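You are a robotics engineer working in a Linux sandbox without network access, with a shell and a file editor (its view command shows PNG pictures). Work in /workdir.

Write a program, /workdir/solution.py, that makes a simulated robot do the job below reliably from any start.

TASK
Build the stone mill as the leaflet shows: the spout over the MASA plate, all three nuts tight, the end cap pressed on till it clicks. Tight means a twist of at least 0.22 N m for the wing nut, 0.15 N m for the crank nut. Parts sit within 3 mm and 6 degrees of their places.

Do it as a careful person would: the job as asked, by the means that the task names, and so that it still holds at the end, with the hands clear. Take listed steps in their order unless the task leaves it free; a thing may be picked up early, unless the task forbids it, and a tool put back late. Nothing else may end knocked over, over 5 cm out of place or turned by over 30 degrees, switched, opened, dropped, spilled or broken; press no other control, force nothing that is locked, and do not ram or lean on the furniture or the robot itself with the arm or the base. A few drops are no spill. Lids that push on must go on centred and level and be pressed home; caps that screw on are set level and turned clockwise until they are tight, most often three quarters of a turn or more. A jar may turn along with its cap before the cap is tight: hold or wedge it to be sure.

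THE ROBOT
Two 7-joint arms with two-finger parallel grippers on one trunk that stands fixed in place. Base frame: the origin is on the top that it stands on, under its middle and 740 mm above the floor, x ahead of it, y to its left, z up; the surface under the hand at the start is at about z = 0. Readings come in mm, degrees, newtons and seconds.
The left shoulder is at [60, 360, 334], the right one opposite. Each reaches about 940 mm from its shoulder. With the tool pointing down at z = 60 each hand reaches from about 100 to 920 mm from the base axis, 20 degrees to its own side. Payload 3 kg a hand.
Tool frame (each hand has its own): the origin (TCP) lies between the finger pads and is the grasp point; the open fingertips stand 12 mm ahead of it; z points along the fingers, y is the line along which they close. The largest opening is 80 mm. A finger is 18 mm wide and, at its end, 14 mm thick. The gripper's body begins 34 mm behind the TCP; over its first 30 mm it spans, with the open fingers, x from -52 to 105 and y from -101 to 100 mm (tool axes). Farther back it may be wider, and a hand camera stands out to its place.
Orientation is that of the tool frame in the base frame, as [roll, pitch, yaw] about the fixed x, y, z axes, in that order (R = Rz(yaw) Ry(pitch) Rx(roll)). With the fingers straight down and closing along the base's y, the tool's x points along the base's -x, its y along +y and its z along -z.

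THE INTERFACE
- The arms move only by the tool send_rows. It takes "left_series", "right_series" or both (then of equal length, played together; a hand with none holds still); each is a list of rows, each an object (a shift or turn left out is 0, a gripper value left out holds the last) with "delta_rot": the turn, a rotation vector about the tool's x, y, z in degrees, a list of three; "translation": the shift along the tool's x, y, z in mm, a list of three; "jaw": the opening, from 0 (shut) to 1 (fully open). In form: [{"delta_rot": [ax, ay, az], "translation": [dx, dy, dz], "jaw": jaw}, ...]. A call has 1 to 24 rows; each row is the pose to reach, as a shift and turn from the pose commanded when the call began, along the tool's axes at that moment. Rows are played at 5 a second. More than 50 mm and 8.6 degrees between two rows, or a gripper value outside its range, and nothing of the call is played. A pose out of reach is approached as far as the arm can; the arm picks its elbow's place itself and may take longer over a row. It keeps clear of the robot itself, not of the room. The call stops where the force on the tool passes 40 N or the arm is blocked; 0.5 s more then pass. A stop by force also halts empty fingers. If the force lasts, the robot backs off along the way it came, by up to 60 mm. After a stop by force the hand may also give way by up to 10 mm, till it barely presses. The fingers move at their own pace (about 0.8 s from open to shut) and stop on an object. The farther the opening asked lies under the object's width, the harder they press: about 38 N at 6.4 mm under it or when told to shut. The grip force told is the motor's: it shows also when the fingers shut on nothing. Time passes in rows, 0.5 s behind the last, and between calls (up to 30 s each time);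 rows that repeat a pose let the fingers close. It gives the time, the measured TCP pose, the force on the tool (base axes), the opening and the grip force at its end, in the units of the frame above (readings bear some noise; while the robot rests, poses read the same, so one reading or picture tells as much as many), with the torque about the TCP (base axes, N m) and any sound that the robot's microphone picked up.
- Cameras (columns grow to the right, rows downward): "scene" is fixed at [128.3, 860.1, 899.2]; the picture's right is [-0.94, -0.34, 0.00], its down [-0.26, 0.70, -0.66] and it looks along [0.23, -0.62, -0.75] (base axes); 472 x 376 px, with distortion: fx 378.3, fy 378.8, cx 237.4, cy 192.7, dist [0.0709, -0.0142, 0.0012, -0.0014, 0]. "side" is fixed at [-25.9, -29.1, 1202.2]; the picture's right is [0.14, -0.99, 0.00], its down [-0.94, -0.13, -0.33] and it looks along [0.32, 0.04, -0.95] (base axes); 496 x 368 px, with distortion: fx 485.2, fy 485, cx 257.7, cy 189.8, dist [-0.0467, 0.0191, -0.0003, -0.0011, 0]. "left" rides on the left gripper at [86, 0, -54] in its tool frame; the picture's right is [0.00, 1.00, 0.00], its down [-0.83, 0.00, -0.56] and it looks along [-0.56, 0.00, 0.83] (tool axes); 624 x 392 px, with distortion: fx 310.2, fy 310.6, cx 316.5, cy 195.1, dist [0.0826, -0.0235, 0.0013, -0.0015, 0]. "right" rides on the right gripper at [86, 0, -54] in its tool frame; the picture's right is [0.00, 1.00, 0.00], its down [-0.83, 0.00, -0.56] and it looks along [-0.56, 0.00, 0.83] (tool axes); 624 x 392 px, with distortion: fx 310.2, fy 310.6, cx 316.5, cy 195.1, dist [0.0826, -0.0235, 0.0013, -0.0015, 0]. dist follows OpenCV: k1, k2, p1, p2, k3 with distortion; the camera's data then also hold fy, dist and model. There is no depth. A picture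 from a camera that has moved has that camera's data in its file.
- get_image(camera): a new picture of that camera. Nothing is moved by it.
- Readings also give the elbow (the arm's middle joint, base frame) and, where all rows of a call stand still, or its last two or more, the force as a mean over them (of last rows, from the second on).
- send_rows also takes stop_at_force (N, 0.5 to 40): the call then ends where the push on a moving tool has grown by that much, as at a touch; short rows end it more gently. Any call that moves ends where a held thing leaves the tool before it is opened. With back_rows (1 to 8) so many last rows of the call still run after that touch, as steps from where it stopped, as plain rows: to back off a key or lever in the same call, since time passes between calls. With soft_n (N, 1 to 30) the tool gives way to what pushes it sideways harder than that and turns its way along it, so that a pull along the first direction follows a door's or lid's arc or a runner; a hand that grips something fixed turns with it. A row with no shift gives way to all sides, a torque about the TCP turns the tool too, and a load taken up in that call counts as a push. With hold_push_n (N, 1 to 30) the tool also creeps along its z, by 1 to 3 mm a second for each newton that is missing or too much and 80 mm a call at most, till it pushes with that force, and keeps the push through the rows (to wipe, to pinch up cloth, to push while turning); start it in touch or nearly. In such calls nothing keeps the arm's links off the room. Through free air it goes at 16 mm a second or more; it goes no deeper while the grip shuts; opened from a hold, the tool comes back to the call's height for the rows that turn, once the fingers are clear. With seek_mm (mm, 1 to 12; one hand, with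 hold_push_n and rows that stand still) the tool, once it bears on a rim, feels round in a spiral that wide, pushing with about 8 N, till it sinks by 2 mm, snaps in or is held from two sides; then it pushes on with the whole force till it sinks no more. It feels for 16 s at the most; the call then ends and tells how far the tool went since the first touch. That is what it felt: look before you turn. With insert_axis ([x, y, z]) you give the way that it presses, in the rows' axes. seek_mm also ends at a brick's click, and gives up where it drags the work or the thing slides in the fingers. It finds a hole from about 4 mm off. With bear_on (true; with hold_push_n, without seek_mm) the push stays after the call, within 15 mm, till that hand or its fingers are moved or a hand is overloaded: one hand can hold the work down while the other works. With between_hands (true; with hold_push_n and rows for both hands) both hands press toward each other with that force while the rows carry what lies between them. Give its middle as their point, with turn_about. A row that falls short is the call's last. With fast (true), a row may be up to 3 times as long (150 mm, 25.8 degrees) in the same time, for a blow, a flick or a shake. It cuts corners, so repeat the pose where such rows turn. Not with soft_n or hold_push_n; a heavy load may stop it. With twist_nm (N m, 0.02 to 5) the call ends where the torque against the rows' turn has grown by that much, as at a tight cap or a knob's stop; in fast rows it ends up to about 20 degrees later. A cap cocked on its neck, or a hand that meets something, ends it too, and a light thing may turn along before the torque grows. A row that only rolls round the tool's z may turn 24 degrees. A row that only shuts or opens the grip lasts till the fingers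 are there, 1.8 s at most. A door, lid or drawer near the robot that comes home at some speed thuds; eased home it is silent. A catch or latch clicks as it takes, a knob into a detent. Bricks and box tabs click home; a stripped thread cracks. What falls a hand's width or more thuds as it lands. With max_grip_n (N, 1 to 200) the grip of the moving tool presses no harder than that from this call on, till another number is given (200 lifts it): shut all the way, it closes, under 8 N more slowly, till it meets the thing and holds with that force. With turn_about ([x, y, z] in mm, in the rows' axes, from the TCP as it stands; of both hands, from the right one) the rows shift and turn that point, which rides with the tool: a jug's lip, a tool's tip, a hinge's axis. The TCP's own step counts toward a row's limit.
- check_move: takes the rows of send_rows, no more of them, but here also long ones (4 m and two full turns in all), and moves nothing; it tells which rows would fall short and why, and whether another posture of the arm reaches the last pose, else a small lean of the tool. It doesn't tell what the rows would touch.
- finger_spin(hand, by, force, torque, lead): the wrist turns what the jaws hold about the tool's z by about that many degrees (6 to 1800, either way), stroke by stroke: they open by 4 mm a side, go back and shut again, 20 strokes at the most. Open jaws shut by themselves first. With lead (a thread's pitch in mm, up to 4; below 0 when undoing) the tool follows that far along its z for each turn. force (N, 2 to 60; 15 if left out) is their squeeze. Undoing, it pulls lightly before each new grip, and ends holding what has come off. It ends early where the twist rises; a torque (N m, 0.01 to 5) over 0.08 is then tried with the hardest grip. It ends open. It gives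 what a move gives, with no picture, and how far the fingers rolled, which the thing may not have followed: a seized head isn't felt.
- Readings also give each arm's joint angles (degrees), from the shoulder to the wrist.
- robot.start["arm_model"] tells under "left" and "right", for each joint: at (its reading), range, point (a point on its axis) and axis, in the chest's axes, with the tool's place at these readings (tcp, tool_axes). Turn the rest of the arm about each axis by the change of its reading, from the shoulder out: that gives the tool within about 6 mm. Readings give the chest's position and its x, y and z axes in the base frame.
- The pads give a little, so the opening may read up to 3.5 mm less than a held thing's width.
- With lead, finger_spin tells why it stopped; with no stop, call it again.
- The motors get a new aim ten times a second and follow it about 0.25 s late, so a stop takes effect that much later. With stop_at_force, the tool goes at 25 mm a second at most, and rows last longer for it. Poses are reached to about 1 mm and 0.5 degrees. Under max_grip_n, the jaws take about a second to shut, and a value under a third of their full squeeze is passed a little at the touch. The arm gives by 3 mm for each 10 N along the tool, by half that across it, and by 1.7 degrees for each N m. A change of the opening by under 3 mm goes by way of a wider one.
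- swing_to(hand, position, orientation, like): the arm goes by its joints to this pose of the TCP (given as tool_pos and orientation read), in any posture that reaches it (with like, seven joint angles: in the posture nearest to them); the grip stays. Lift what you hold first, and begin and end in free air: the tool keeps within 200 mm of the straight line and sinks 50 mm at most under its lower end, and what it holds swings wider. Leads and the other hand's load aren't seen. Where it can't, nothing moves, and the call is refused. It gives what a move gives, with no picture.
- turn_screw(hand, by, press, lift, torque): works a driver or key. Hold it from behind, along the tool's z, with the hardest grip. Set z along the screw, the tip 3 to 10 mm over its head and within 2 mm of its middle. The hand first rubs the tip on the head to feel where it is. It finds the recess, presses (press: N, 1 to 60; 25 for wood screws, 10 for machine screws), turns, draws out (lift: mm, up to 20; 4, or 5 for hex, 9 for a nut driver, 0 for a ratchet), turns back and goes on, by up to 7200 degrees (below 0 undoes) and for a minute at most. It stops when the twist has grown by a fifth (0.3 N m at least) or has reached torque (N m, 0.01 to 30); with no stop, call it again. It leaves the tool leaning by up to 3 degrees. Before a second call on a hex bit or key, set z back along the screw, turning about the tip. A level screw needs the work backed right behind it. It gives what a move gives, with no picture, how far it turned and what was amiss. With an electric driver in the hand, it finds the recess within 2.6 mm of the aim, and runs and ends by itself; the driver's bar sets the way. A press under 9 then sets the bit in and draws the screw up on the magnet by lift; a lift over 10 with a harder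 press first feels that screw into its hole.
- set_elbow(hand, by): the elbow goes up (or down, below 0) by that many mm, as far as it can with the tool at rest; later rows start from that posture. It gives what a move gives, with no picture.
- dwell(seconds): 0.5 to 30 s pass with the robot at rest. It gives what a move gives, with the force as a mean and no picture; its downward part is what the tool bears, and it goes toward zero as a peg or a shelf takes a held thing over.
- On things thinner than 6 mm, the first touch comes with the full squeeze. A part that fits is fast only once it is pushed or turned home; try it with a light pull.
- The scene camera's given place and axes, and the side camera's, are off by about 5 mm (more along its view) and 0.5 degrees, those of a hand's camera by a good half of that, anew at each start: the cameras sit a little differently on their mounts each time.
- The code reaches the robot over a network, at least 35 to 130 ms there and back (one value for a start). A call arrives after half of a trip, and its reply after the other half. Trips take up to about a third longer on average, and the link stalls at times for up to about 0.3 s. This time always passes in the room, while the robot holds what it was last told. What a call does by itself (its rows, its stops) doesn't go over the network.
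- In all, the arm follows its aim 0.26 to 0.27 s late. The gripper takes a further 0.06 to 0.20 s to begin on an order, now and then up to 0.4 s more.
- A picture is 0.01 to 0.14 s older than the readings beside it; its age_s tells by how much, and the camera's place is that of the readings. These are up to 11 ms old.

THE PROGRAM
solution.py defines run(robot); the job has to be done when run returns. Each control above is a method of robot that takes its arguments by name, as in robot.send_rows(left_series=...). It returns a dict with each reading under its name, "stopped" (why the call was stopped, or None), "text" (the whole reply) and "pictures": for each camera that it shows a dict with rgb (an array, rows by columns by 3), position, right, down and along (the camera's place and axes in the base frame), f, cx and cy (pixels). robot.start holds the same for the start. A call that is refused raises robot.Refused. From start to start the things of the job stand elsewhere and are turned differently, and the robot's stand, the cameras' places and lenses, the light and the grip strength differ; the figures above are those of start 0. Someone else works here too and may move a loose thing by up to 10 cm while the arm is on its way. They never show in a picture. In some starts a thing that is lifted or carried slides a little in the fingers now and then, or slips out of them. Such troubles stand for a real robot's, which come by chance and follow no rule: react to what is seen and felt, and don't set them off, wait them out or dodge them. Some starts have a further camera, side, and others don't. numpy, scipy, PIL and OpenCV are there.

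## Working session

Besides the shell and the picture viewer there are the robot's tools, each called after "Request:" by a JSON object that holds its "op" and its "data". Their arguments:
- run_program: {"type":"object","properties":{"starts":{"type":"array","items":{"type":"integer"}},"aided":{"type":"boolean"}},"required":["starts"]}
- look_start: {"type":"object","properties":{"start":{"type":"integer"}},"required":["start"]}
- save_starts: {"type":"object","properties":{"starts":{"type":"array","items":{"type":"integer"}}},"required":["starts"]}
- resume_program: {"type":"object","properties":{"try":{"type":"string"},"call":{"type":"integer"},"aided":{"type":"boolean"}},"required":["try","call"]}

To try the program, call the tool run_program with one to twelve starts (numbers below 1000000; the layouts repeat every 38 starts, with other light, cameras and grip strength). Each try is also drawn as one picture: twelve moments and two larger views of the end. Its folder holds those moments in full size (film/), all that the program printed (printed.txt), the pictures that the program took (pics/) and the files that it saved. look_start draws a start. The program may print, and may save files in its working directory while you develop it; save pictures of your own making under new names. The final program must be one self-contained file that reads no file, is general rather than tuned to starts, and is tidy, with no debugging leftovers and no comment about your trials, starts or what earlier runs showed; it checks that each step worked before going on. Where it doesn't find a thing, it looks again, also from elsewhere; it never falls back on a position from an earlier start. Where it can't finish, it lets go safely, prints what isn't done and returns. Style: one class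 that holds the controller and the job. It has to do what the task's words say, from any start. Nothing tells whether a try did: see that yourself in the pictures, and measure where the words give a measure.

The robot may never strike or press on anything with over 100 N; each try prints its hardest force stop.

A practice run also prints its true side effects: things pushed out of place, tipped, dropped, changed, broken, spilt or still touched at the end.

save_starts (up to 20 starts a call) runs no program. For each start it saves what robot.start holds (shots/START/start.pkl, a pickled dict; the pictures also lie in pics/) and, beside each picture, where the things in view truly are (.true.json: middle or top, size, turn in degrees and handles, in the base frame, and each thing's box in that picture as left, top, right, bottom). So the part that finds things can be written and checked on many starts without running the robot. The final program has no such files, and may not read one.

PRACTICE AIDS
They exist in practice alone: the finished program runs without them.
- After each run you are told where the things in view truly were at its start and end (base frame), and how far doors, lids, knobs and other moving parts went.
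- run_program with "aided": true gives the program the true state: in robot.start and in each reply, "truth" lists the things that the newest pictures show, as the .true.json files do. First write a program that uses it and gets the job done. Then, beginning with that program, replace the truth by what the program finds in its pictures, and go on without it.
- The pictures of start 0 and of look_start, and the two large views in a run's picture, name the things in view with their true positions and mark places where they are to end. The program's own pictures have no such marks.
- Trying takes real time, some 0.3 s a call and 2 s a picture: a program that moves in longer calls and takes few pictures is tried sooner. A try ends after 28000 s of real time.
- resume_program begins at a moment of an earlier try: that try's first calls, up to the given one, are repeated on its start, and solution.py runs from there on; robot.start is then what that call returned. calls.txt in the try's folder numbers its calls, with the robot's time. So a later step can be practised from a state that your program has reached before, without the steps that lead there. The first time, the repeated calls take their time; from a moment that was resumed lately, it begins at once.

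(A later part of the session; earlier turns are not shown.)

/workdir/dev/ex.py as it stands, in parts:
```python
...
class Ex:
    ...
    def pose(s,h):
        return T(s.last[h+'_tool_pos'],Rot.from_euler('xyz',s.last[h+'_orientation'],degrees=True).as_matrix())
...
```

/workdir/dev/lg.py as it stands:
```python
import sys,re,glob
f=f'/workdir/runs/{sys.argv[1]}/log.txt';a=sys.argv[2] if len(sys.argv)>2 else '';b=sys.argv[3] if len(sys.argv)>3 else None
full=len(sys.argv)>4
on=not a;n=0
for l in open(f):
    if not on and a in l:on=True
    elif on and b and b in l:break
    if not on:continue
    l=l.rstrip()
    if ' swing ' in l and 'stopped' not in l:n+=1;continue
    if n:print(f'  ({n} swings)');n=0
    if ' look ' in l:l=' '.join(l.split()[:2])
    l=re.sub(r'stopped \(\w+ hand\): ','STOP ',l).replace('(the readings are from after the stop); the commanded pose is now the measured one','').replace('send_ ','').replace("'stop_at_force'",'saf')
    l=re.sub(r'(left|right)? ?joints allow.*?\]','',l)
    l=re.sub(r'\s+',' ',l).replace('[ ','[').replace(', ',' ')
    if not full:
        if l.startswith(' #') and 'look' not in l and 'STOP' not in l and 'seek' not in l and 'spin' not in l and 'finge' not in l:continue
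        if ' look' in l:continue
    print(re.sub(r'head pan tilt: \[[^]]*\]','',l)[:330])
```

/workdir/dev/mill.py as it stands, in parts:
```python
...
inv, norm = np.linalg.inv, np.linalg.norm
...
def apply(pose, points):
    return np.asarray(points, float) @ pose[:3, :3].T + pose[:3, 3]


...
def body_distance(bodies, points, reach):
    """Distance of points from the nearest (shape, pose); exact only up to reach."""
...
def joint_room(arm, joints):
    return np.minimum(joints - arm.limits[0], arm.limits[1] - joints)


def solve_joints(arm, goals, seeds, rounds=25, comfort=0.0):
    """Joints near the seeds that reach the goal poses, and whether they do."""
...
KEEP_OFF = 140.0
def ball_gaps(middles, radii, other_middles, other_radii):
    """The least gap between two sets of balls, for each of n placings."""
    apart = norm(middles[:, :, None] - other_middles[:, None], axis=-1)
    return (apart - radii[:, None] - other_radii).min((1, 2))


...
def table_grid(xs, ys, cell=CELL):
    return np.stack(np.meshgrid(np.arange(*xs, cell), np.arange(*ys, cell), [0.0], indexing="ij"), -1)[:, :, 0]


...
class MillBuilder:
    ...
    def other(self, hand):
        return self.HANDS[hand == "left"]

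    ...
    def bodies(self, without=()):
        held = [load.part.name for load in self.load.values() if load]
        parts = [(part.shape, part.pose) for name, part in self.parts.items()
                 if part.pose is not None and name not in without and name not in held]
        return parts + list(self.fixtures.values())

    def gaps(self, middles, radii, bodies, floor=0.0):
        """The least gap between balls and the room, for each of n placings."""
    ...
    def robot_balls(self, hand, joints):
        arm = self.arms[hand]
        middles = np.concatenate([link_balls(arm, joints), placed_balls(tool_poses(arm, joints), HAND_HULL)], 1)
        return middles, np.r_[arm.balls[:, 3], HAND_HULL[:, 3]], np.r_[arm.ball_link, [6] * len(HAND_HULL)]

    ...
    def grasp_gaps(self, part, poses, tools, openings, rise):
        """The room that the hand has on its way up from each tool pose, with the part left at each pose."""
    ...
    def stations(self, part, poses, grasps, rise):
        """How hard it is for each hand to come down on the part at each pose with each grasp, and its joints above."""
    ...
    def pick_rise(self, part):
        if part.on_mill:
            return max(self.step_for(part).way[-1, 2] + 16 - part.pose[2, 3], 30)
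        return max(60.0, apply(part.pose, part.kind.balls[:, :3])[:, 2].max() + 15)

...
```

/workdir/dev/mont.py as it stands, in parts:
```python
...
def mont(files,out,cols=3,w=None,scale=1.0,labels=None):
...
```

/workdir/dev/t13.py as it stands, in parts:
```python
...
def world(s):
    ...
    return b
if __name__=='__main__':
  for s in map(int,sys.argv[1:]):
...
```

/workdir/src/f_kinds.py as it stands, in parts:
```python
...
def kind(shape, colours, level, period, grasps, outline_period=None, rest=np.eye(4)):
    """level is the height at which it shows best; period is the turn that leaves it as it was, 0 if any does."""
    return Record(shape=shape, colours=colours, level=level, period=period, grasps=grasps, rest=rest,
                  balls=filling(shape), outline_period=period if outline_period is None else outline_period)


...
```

```bash
cd /workdir/dev; cat > t30.py <<'E'
# top-down drawings of hard cases
from t13 import *
def draw(b,name,k=1.1,R=190):
    p=b.parts[name];c=apply(p.pose,p.shape.middle)
    g=table_grid((c[0]-R,c[0]+R),(c[1]-R,c[1]+R),1/k);H=np.zeros(g.shape[:2]);me=np.zeros(g.shape[:2],bool)
    for z in list(range(2,60,5))+[80,110,150]:
        ins=body_distance(b.bodies()+b.stand,g+(0,0,z),3)<1.2;H[ins]=z
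        me|=body_distance([(p.shape,p.pose)],g+(0,0,z),3)<1.2
    H[g[...,0]>b.wall]=200
    im=np.dstack([np.where(H>0,215-np.clip(H*2,0,200),255)]*3).astype(np.uint8);im[me]=(0,0,220)
    im=np.ascontiguousarray(im[::-1,::-1]);cv2.putText(im,f'{b.s} {name} {c[:2].round()}',(4,14),0,.5,(200,0,0),1);cv2.rectangle(im,(0,0),(im.shape[1]-1,im.shape[0]-1),(0,0,0));return im
if __name__=='__main__':
  ims=[]
  for a in sys.argv[1:]:
    s,n=a.split(':');b=world(int(s));b.s=s;n=[x for x in b.parts if x.replace(' ','').startswith(n) or n in x][0]
    p=b.parts[n];G=p.kind.grasps;tools=np.array([p.pose@g.pose for g in G])
    gap=b.grasp_gaps(p,np.array([p.pose]*len(G)),tools,np.array([g.opening for g in G]),b.pick_rise(p))
    st=b.stations(p,[p.pose],G,b.pick_rise(p))
    print(a,'best gap',gap.max().round(1),'roomy',(gap>2).sum(),'of',len(G),'cost',st.costs.min((1,2)))
    ims.append(draw(b,n,.85))
  mont(ims,'../v/a.png',5)
E
export OMP_NUM_THREADS=1 OPENBLAS_NUM_THREADS=1; python3 t30.py 0:worm 26:worm 13:bridge 15:bridge 17:bridge 7:first 9:second 15:second 16:second 19:first 24:first 28:first 28:cap 31:cap 33:cap 22:trough 32:trough 3:spindle 27:spindle 33:spindle
```

```text
0:worm best gap 1.0 roomy 0 of 288 cost [inf inf]
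26:worm best gap -0.3 roomy 0 of 288 cost [inf inf]
13:bridge best gap -26.0 roomy 0 of 60 cost [inf inf]
15:bridge best gap -0.5 roomy 0 of 60 cost [inf inf]
17:bridge best gap -15.3 roomy 0 of 60 cost [inf inf]
7:first best gap -0.1 roomy 0 of 24 cost [inf inf]
9:second best gap 1.7 roomy 0 of 24 cost [inf inf]
15:second best gap -0.8 roomy 0 of 24 cost [inf inf]
16:second best gap -1.0 roomy 0 of 24 cost [inf inf]
19:first best gap 14.1 roomy 9 of 24 cost [inf inf]
24:first best gap -1.3 roomy 0 of 24 cost [inf inf]
28:first best gap 10.7 roomy 2 of 24 cost [inf inf]
28:cap best gap 18.0 roomy 25 of 144 cost [inf inf]
31:cap best gap -6.5 roomy 0 of 144 cost [inf inf]
33:cap best gap 16.3 roomy 14 of 144 cost [inf inf]
22:trough best gap 30.5 roomy 118 of 186 cost [inf inf]
32:trough best gap 30.5 roomy 108 of 186 cost [inf inf]
3:spindle best gap 5.3 roomy 13 of 56 cost [inf inf]
27:spindle best gap 16.1 roomy 7 of 56 cost [inf inf]
33:spindle best gap 0.1 roomy 0 of 56 cost [inf inf]
```

View /workdir/v/a.png

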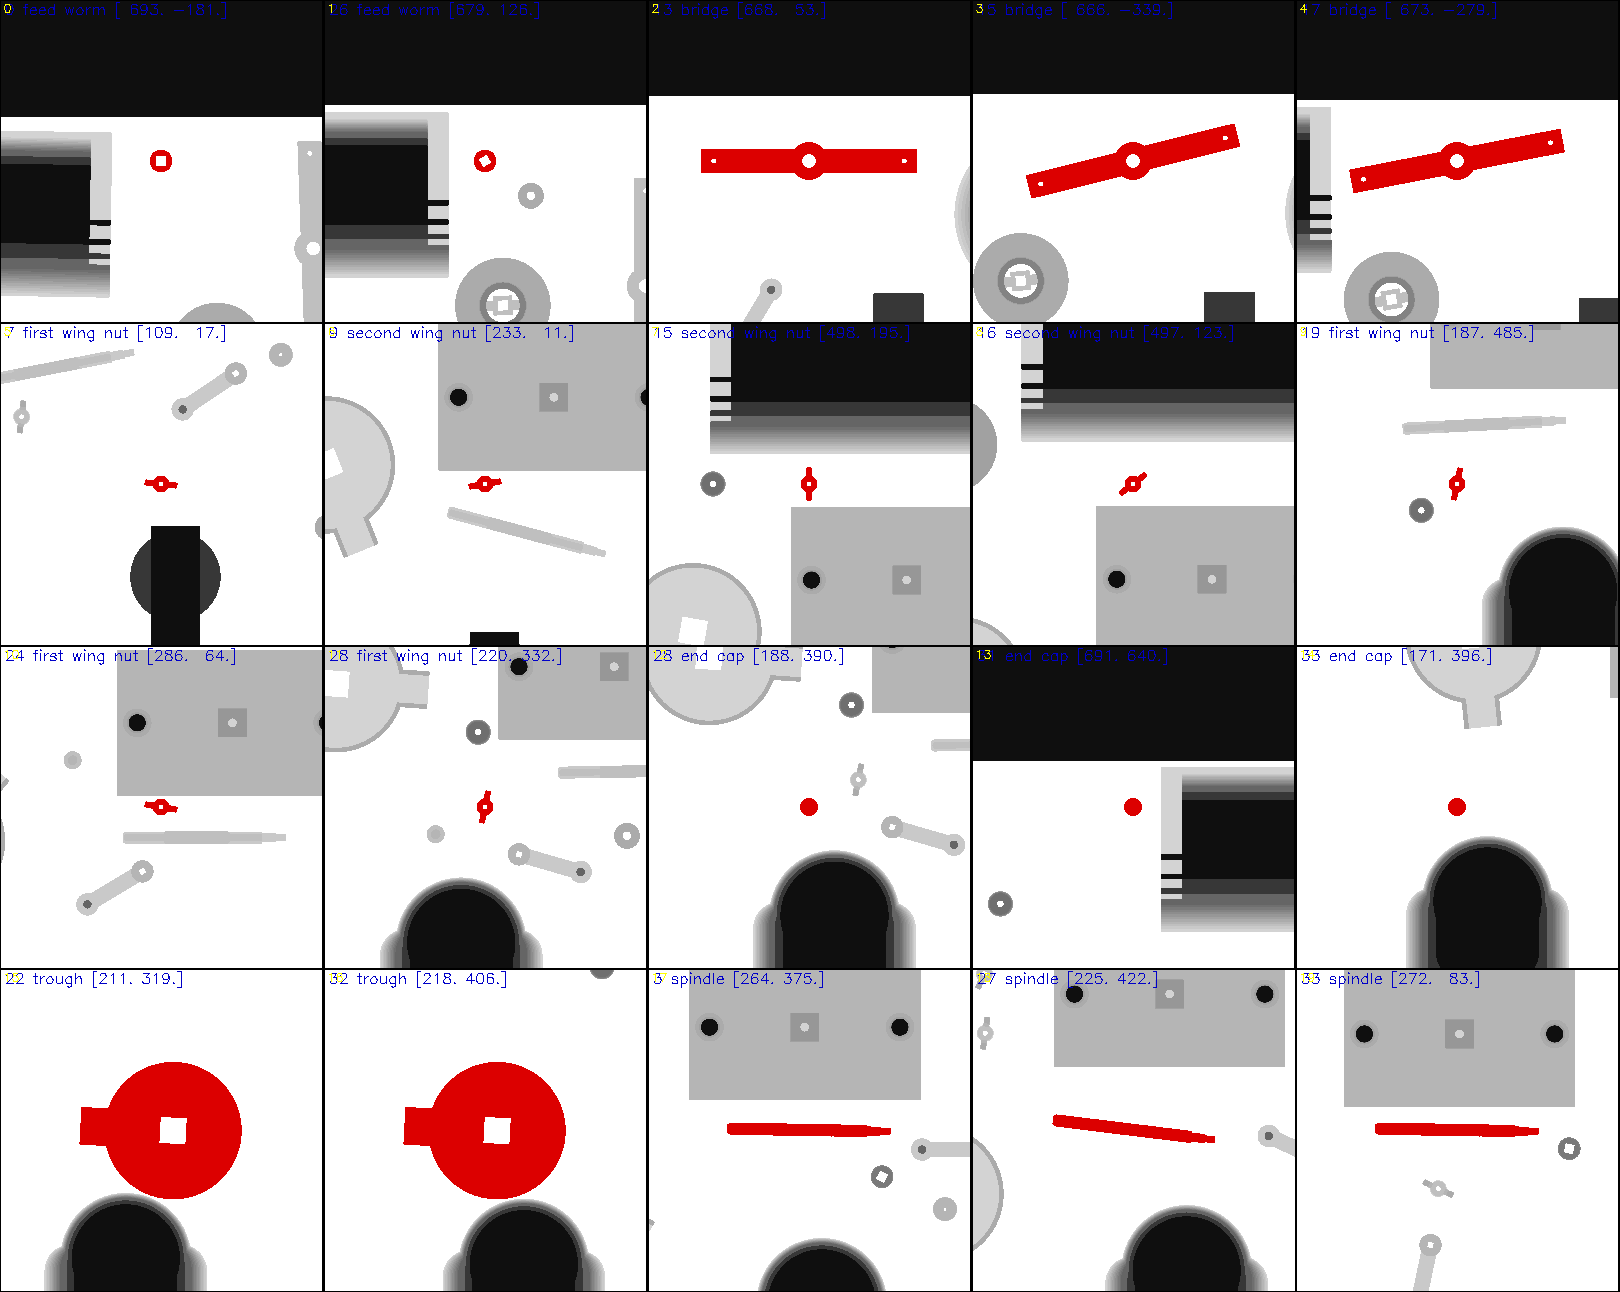

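```bash
cd /workdir/dev; cat > t31.py <<'E'
from t13 import *
def parts_of(b,hand,q):
    m,r,l=b.robot_balls(hand,q);mv,far,tr=(l>1)&(l<6),l>3,l==1
    return np.c_[b.gaps(m[:,mv],r[mv],b.bodies()),b.gaps(m[:,mv],r[mv],b.stand),b.gaps(m[:,tr],r[tr],b.stand[:1]),ball_gaps(m[:,far],r[far],m[:,tr],r[tr])+12,(norm(m[...,:2]-b.arms[b.other(hand)].shoulder[:2],axis=2)-r).min(1)-KEEP_OFF]
rng=np.random.default_rng(0)
for i,a in enumerate(sys.argv[1:]):
    s,n=a.split(':');b=world(int(s));n=[x for x in b.parts if x.replace(' ','').startswith(n) or n in x][0]
    if i==0:print(b.arms['left'].limits)
    p=b.parts[n];G=p.kind.grasps;tools=np.array([p.pose@g.pose for g in G])
    gap=b.grasp_gaps(p,np.array([p.pose]*len(G)),tools,np.array([g.opening for g in G]),b.pick_rise(p))
    T=tools[gap>2];g=gap[gap>2]
    for h in b.HANDS:
        arm=b.arms[h];own=np.repeat(np.arange(len(T)),40);seeds=rng.uniform(arm.limits[0],arm.limits[1],(len(own),7));seeds[:,0]=rng.uniform(-120,120,len(own));seeds[:,1]=rng.uniform(-20,80,len(own));seeds[:,3]=rng.uniform(90,160,len(own))
        q,ok=solve_joints(arm,T[own],seeds,40,0.5);q,own=q[ok],own[ok]
        if not len(q):print(a,h,'no IK');continue
        P=parts_of(b,h,q);k=np.minimum(P.min(1),5*joint_room(arm,q).min(1)).argmax()
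        print(a,h,len(q),'gaps[bodies,stand,trunkpole,self,keepoff]',P[k].round(),'q',q[k].round(),'z',T[own[k]][:3,2],'hand',g[own[k]].round())
E
export OMP_NUM_THREADS=1 OPENBLAS_NUM_THREADS=1; python3 t31.py 19:first 28:first 28:cap 33:cap 22:trough 32:trough 3:spindle 27:spindle 19:spindle 36:spindle
```

```text
[[-164.  -99. -164.    6. -164.  -33. -209.]
 [ 164.   99.  164.  174.  164.  179.  119.]]
19:first left 86 gaps[bodies,stand,trunkpole,self,keepoff] [ 40.  40.  40.  73. 453.] q [ -19.   18.   -7.  165.  142.    3. -179.] z [ 0. -0. -1.] hand 9.0
19:first right 39 gaps[bodies,stand,trunkpole,self,keepoff] [  40.  -59.   40.  174. -141.] q [-114.  -93. -123.   31.  -68.   52. -164.] z [ 0.07  0.34 -0.94] hand 10.0
28:first left 17 gaps[bodies,stand,trunkpole,self,keepoff] [ 40.  40.  40.  55. 454.] q [ -21.   17.   11.  167. -145.    5.  -57.] z [-0.  0. -1.] hand 11.0
28:first right 48 gaps[bodies,stand,trunkpole,self,keepoff] [ 40.  40.  40. 211. -28.] q [ 40.  71.  51.  80. -60.  58. -64.] z [-0.  0. -1.] hand 11.0
28:cap left 254 gaps[bodies,stand,trunkpole,self,keepoff] [ 40.  40.  40.  60. 418.] q [  37.   33.  -45.  162. -134.  -15.   97.] z [-0.29  0.18 -0.94] hand 17.0
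28:cap right 317 gaps[bodies,stand,trunkpole,self,keepoff] [ 40.  40.  40. 220. -51.] q [-134.  -71. -140.   75.    4.   37.   88.] z [-0.55  0.33 -0.77] hand 9.0
33:cap left 136 gaps[bodies,stand,trunkpole,self,keepoff] [ 40.  40.  40. 107. 449.] q [ -3.  28.  13. 162. 142. -14.  32.] z [-0.33  0.09 -0.94] hand 6.0
33:cap right 106 gaps[bodies,stand,trunkpole,self,keepoff] [ 40.   7.  20. 211. -64.] q [ 96.  78. -44.  57.  88.  80.  57.] z [-0.62  0.18 -0.77] hand 16.0
22:trough left 2221 gaps[bodies,stand,trunkpole,self,keepoff] [ 40.  40.  40.  96. 450.] q [  -7.   28.  -20.  161. -142.  -16.  -38.] z [-0.3  -0.16 -0.94] hand 14.0
22:trough right 2485 gaps[bodies,stand,trunkpole,self,keepoff] [  7.  40.  40. 215.   4.] q [ 14.  74.  63. 104. -57.  54. -77.] z [-0.34  0.02 -0.94] hand 26.0
32:trough left 1975 gaps[bodies,stand,trunkpole,self,keepoff] [ 40.  40.  40. 138. 479.] q [ -55.   31.   29.  155.  139.  -23. -139.] z [-0.3  -0.16 -0.94] hand 19.0
32:trough right 1458 gaps[bodies,stand,trunkpole,self,keepoff] [ 39.  40.  40. 210.   3.] q [  37.   76.   54.   71.  -40.   68. -110.] z [-0.33 -0.1  -0.94] hand 26.0
3:spindle left 214 gaps[bodies,stand,trunkpole,self,keepoff] [ 40.  40.  40.  47. 329.] q [  65.   33.  -56.  161. -124.   -6. -135.] z [ 0.01  0.37 -0.93] hand 5.0
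3:spindle right 293 gaps[bodies,stand,trunkpole,self,keepoff] [ 21.  35.  40. 210. -45.] q [-140.  -71. -146.   80.  -96.    3. -132.] z [ 0.01  0.67 -0.74] hand 4.0
27:spindle left 90 gaps[bodies,stand,trunkpole,self,keepoff] [ 40.  40.  40.  72. 470.] q [ -45.   19.    7.  165. -145.    4. -171.] z [ 0.  0. -1.] hand 16.0
27:spindle right 150 gaps[bodies,stand,trunkpole,self,keepoff] [ 40.   9.  40. 202. -74.] q [ 53.  77.  43.  61. -54.  48.  16.] z [ 0.03  0.21 -0.98] hand 10.0
19:spindle left 243 gaps[bodies,stand,trunkpole,self,keepoff] [ 40.  40.  40.  80. 492.] q [ -68.   20.   20.  165. -118.    7. -199.] z [-0.  0. -1.] hand 11.0
19:spindle right 188 gaps[bodies,stand,trunkpole,self,keepoff] [ 26.  20.  40. 202. -43.] q [  51.   79.   38.   60.  -48.   25. -180.] z [-0.03  0.5  -0.87] hand 10.0
36:spindle left no IK
36:spindle right no IK
```

```bash
cd /workdir; python3 dev/lg.py 020_start25 "PART crank" "CHECKPOINT trouble2" full | cut -c1-420 | head -30; grep -n "swing" runs/020_start25/log.txt | tail -4 | cut -c1-300; grep -n -B4 -A3 "REFUSED" runs/020_start1/log.txt | cut -c1-420 | head -50
```

```text
PART crank
 plan crank right False 8.73 [-75.5 0.0 56.26 42.89 42.89 -82.39]
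 #418 845.1 r n1 [0. 0. 0.][0. 0. 0.] -> [262.2 -794.0 468.1] [-180.0 0.2 -160.4] F[0.4 0.8 -0.7] M[-0.04 0.03 0.02] o24.0 g0.1 
  (6 swings)
 REFUSED swing_to it found no way there; nothing moved
 #425 859.2 r n18 [47.1 42.9 101.1][11.7 12.9 6.9] -> [162.1 -288.8 144.0] [178.3 -54.3 -159.8] F[-0.3 1.3 -0.1] M[-0.02 -0.01 -0.03] o24.0 g0.1 right hand out of reach approached as far as the arm can: row 18 (row 18: the arm would meet the robot's body; short by 6.0 mm and 1.0 degrees) 
#426 look
 confirm [-0.16 1.32 -0.0 -0.0 -0.0 0.39] 0.63
 #427 860.6 r n18 [-62.4 -0.3 51.5][1.1 0.7 0.4] {saf: 6} -> [161.2 -289.1 144.2] [178.3 -54.3 -159.8] F[0.4 -0.5 0.4] M[0.02 0.02 -0.03] o24.0 g0.0 right hand out of reach approached as far as the arm can: row 2 (row 2: the arm would meet the robot's body; short by 5.0 mm and 1.0 degrees) 
697:  REFUSED swing_to it found no way there; nothing moved
706:  REFUSED swing_to it found no way there; nothing moved
715:  REFUSED swing_to it found no way there; nothing moved
724:  REFUSED swing_to it found no way there; nothing moved
315-    felt 2 94.87 [0.77, 1.02, -6.43] [0.5, -0.1, 4.3]
316-  #194 look left feed worm-feel_in
317-    drift [0.15, 0.16, 0.87, -0.02, 0.07, 0.04] 0.64
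318-    slid [0.05, -0.01, -0.04, 0.02, -0.0, 0.0] 0.5 0.5 0.5
319:  REFUSED send_rows row 1 steps farther than a row can; nothing moved
320-CHECKPOINT trouble1 194
321-    TROUBLE row 1 steps farther than a row can; nothing moved
322-  #195 384.7 send_ l n13 [ 42.9  -0.3 -45.7][ 0.1 -0.1 -0.1] {'stop_at_force': 20} -> [337.5, 30.7, 268.6] [-179.8, -44.1, 169.2] F[-0.4, -0.5, 0.9] M[0.02, 0.0, 0.01] o26.4 g23.9  
```

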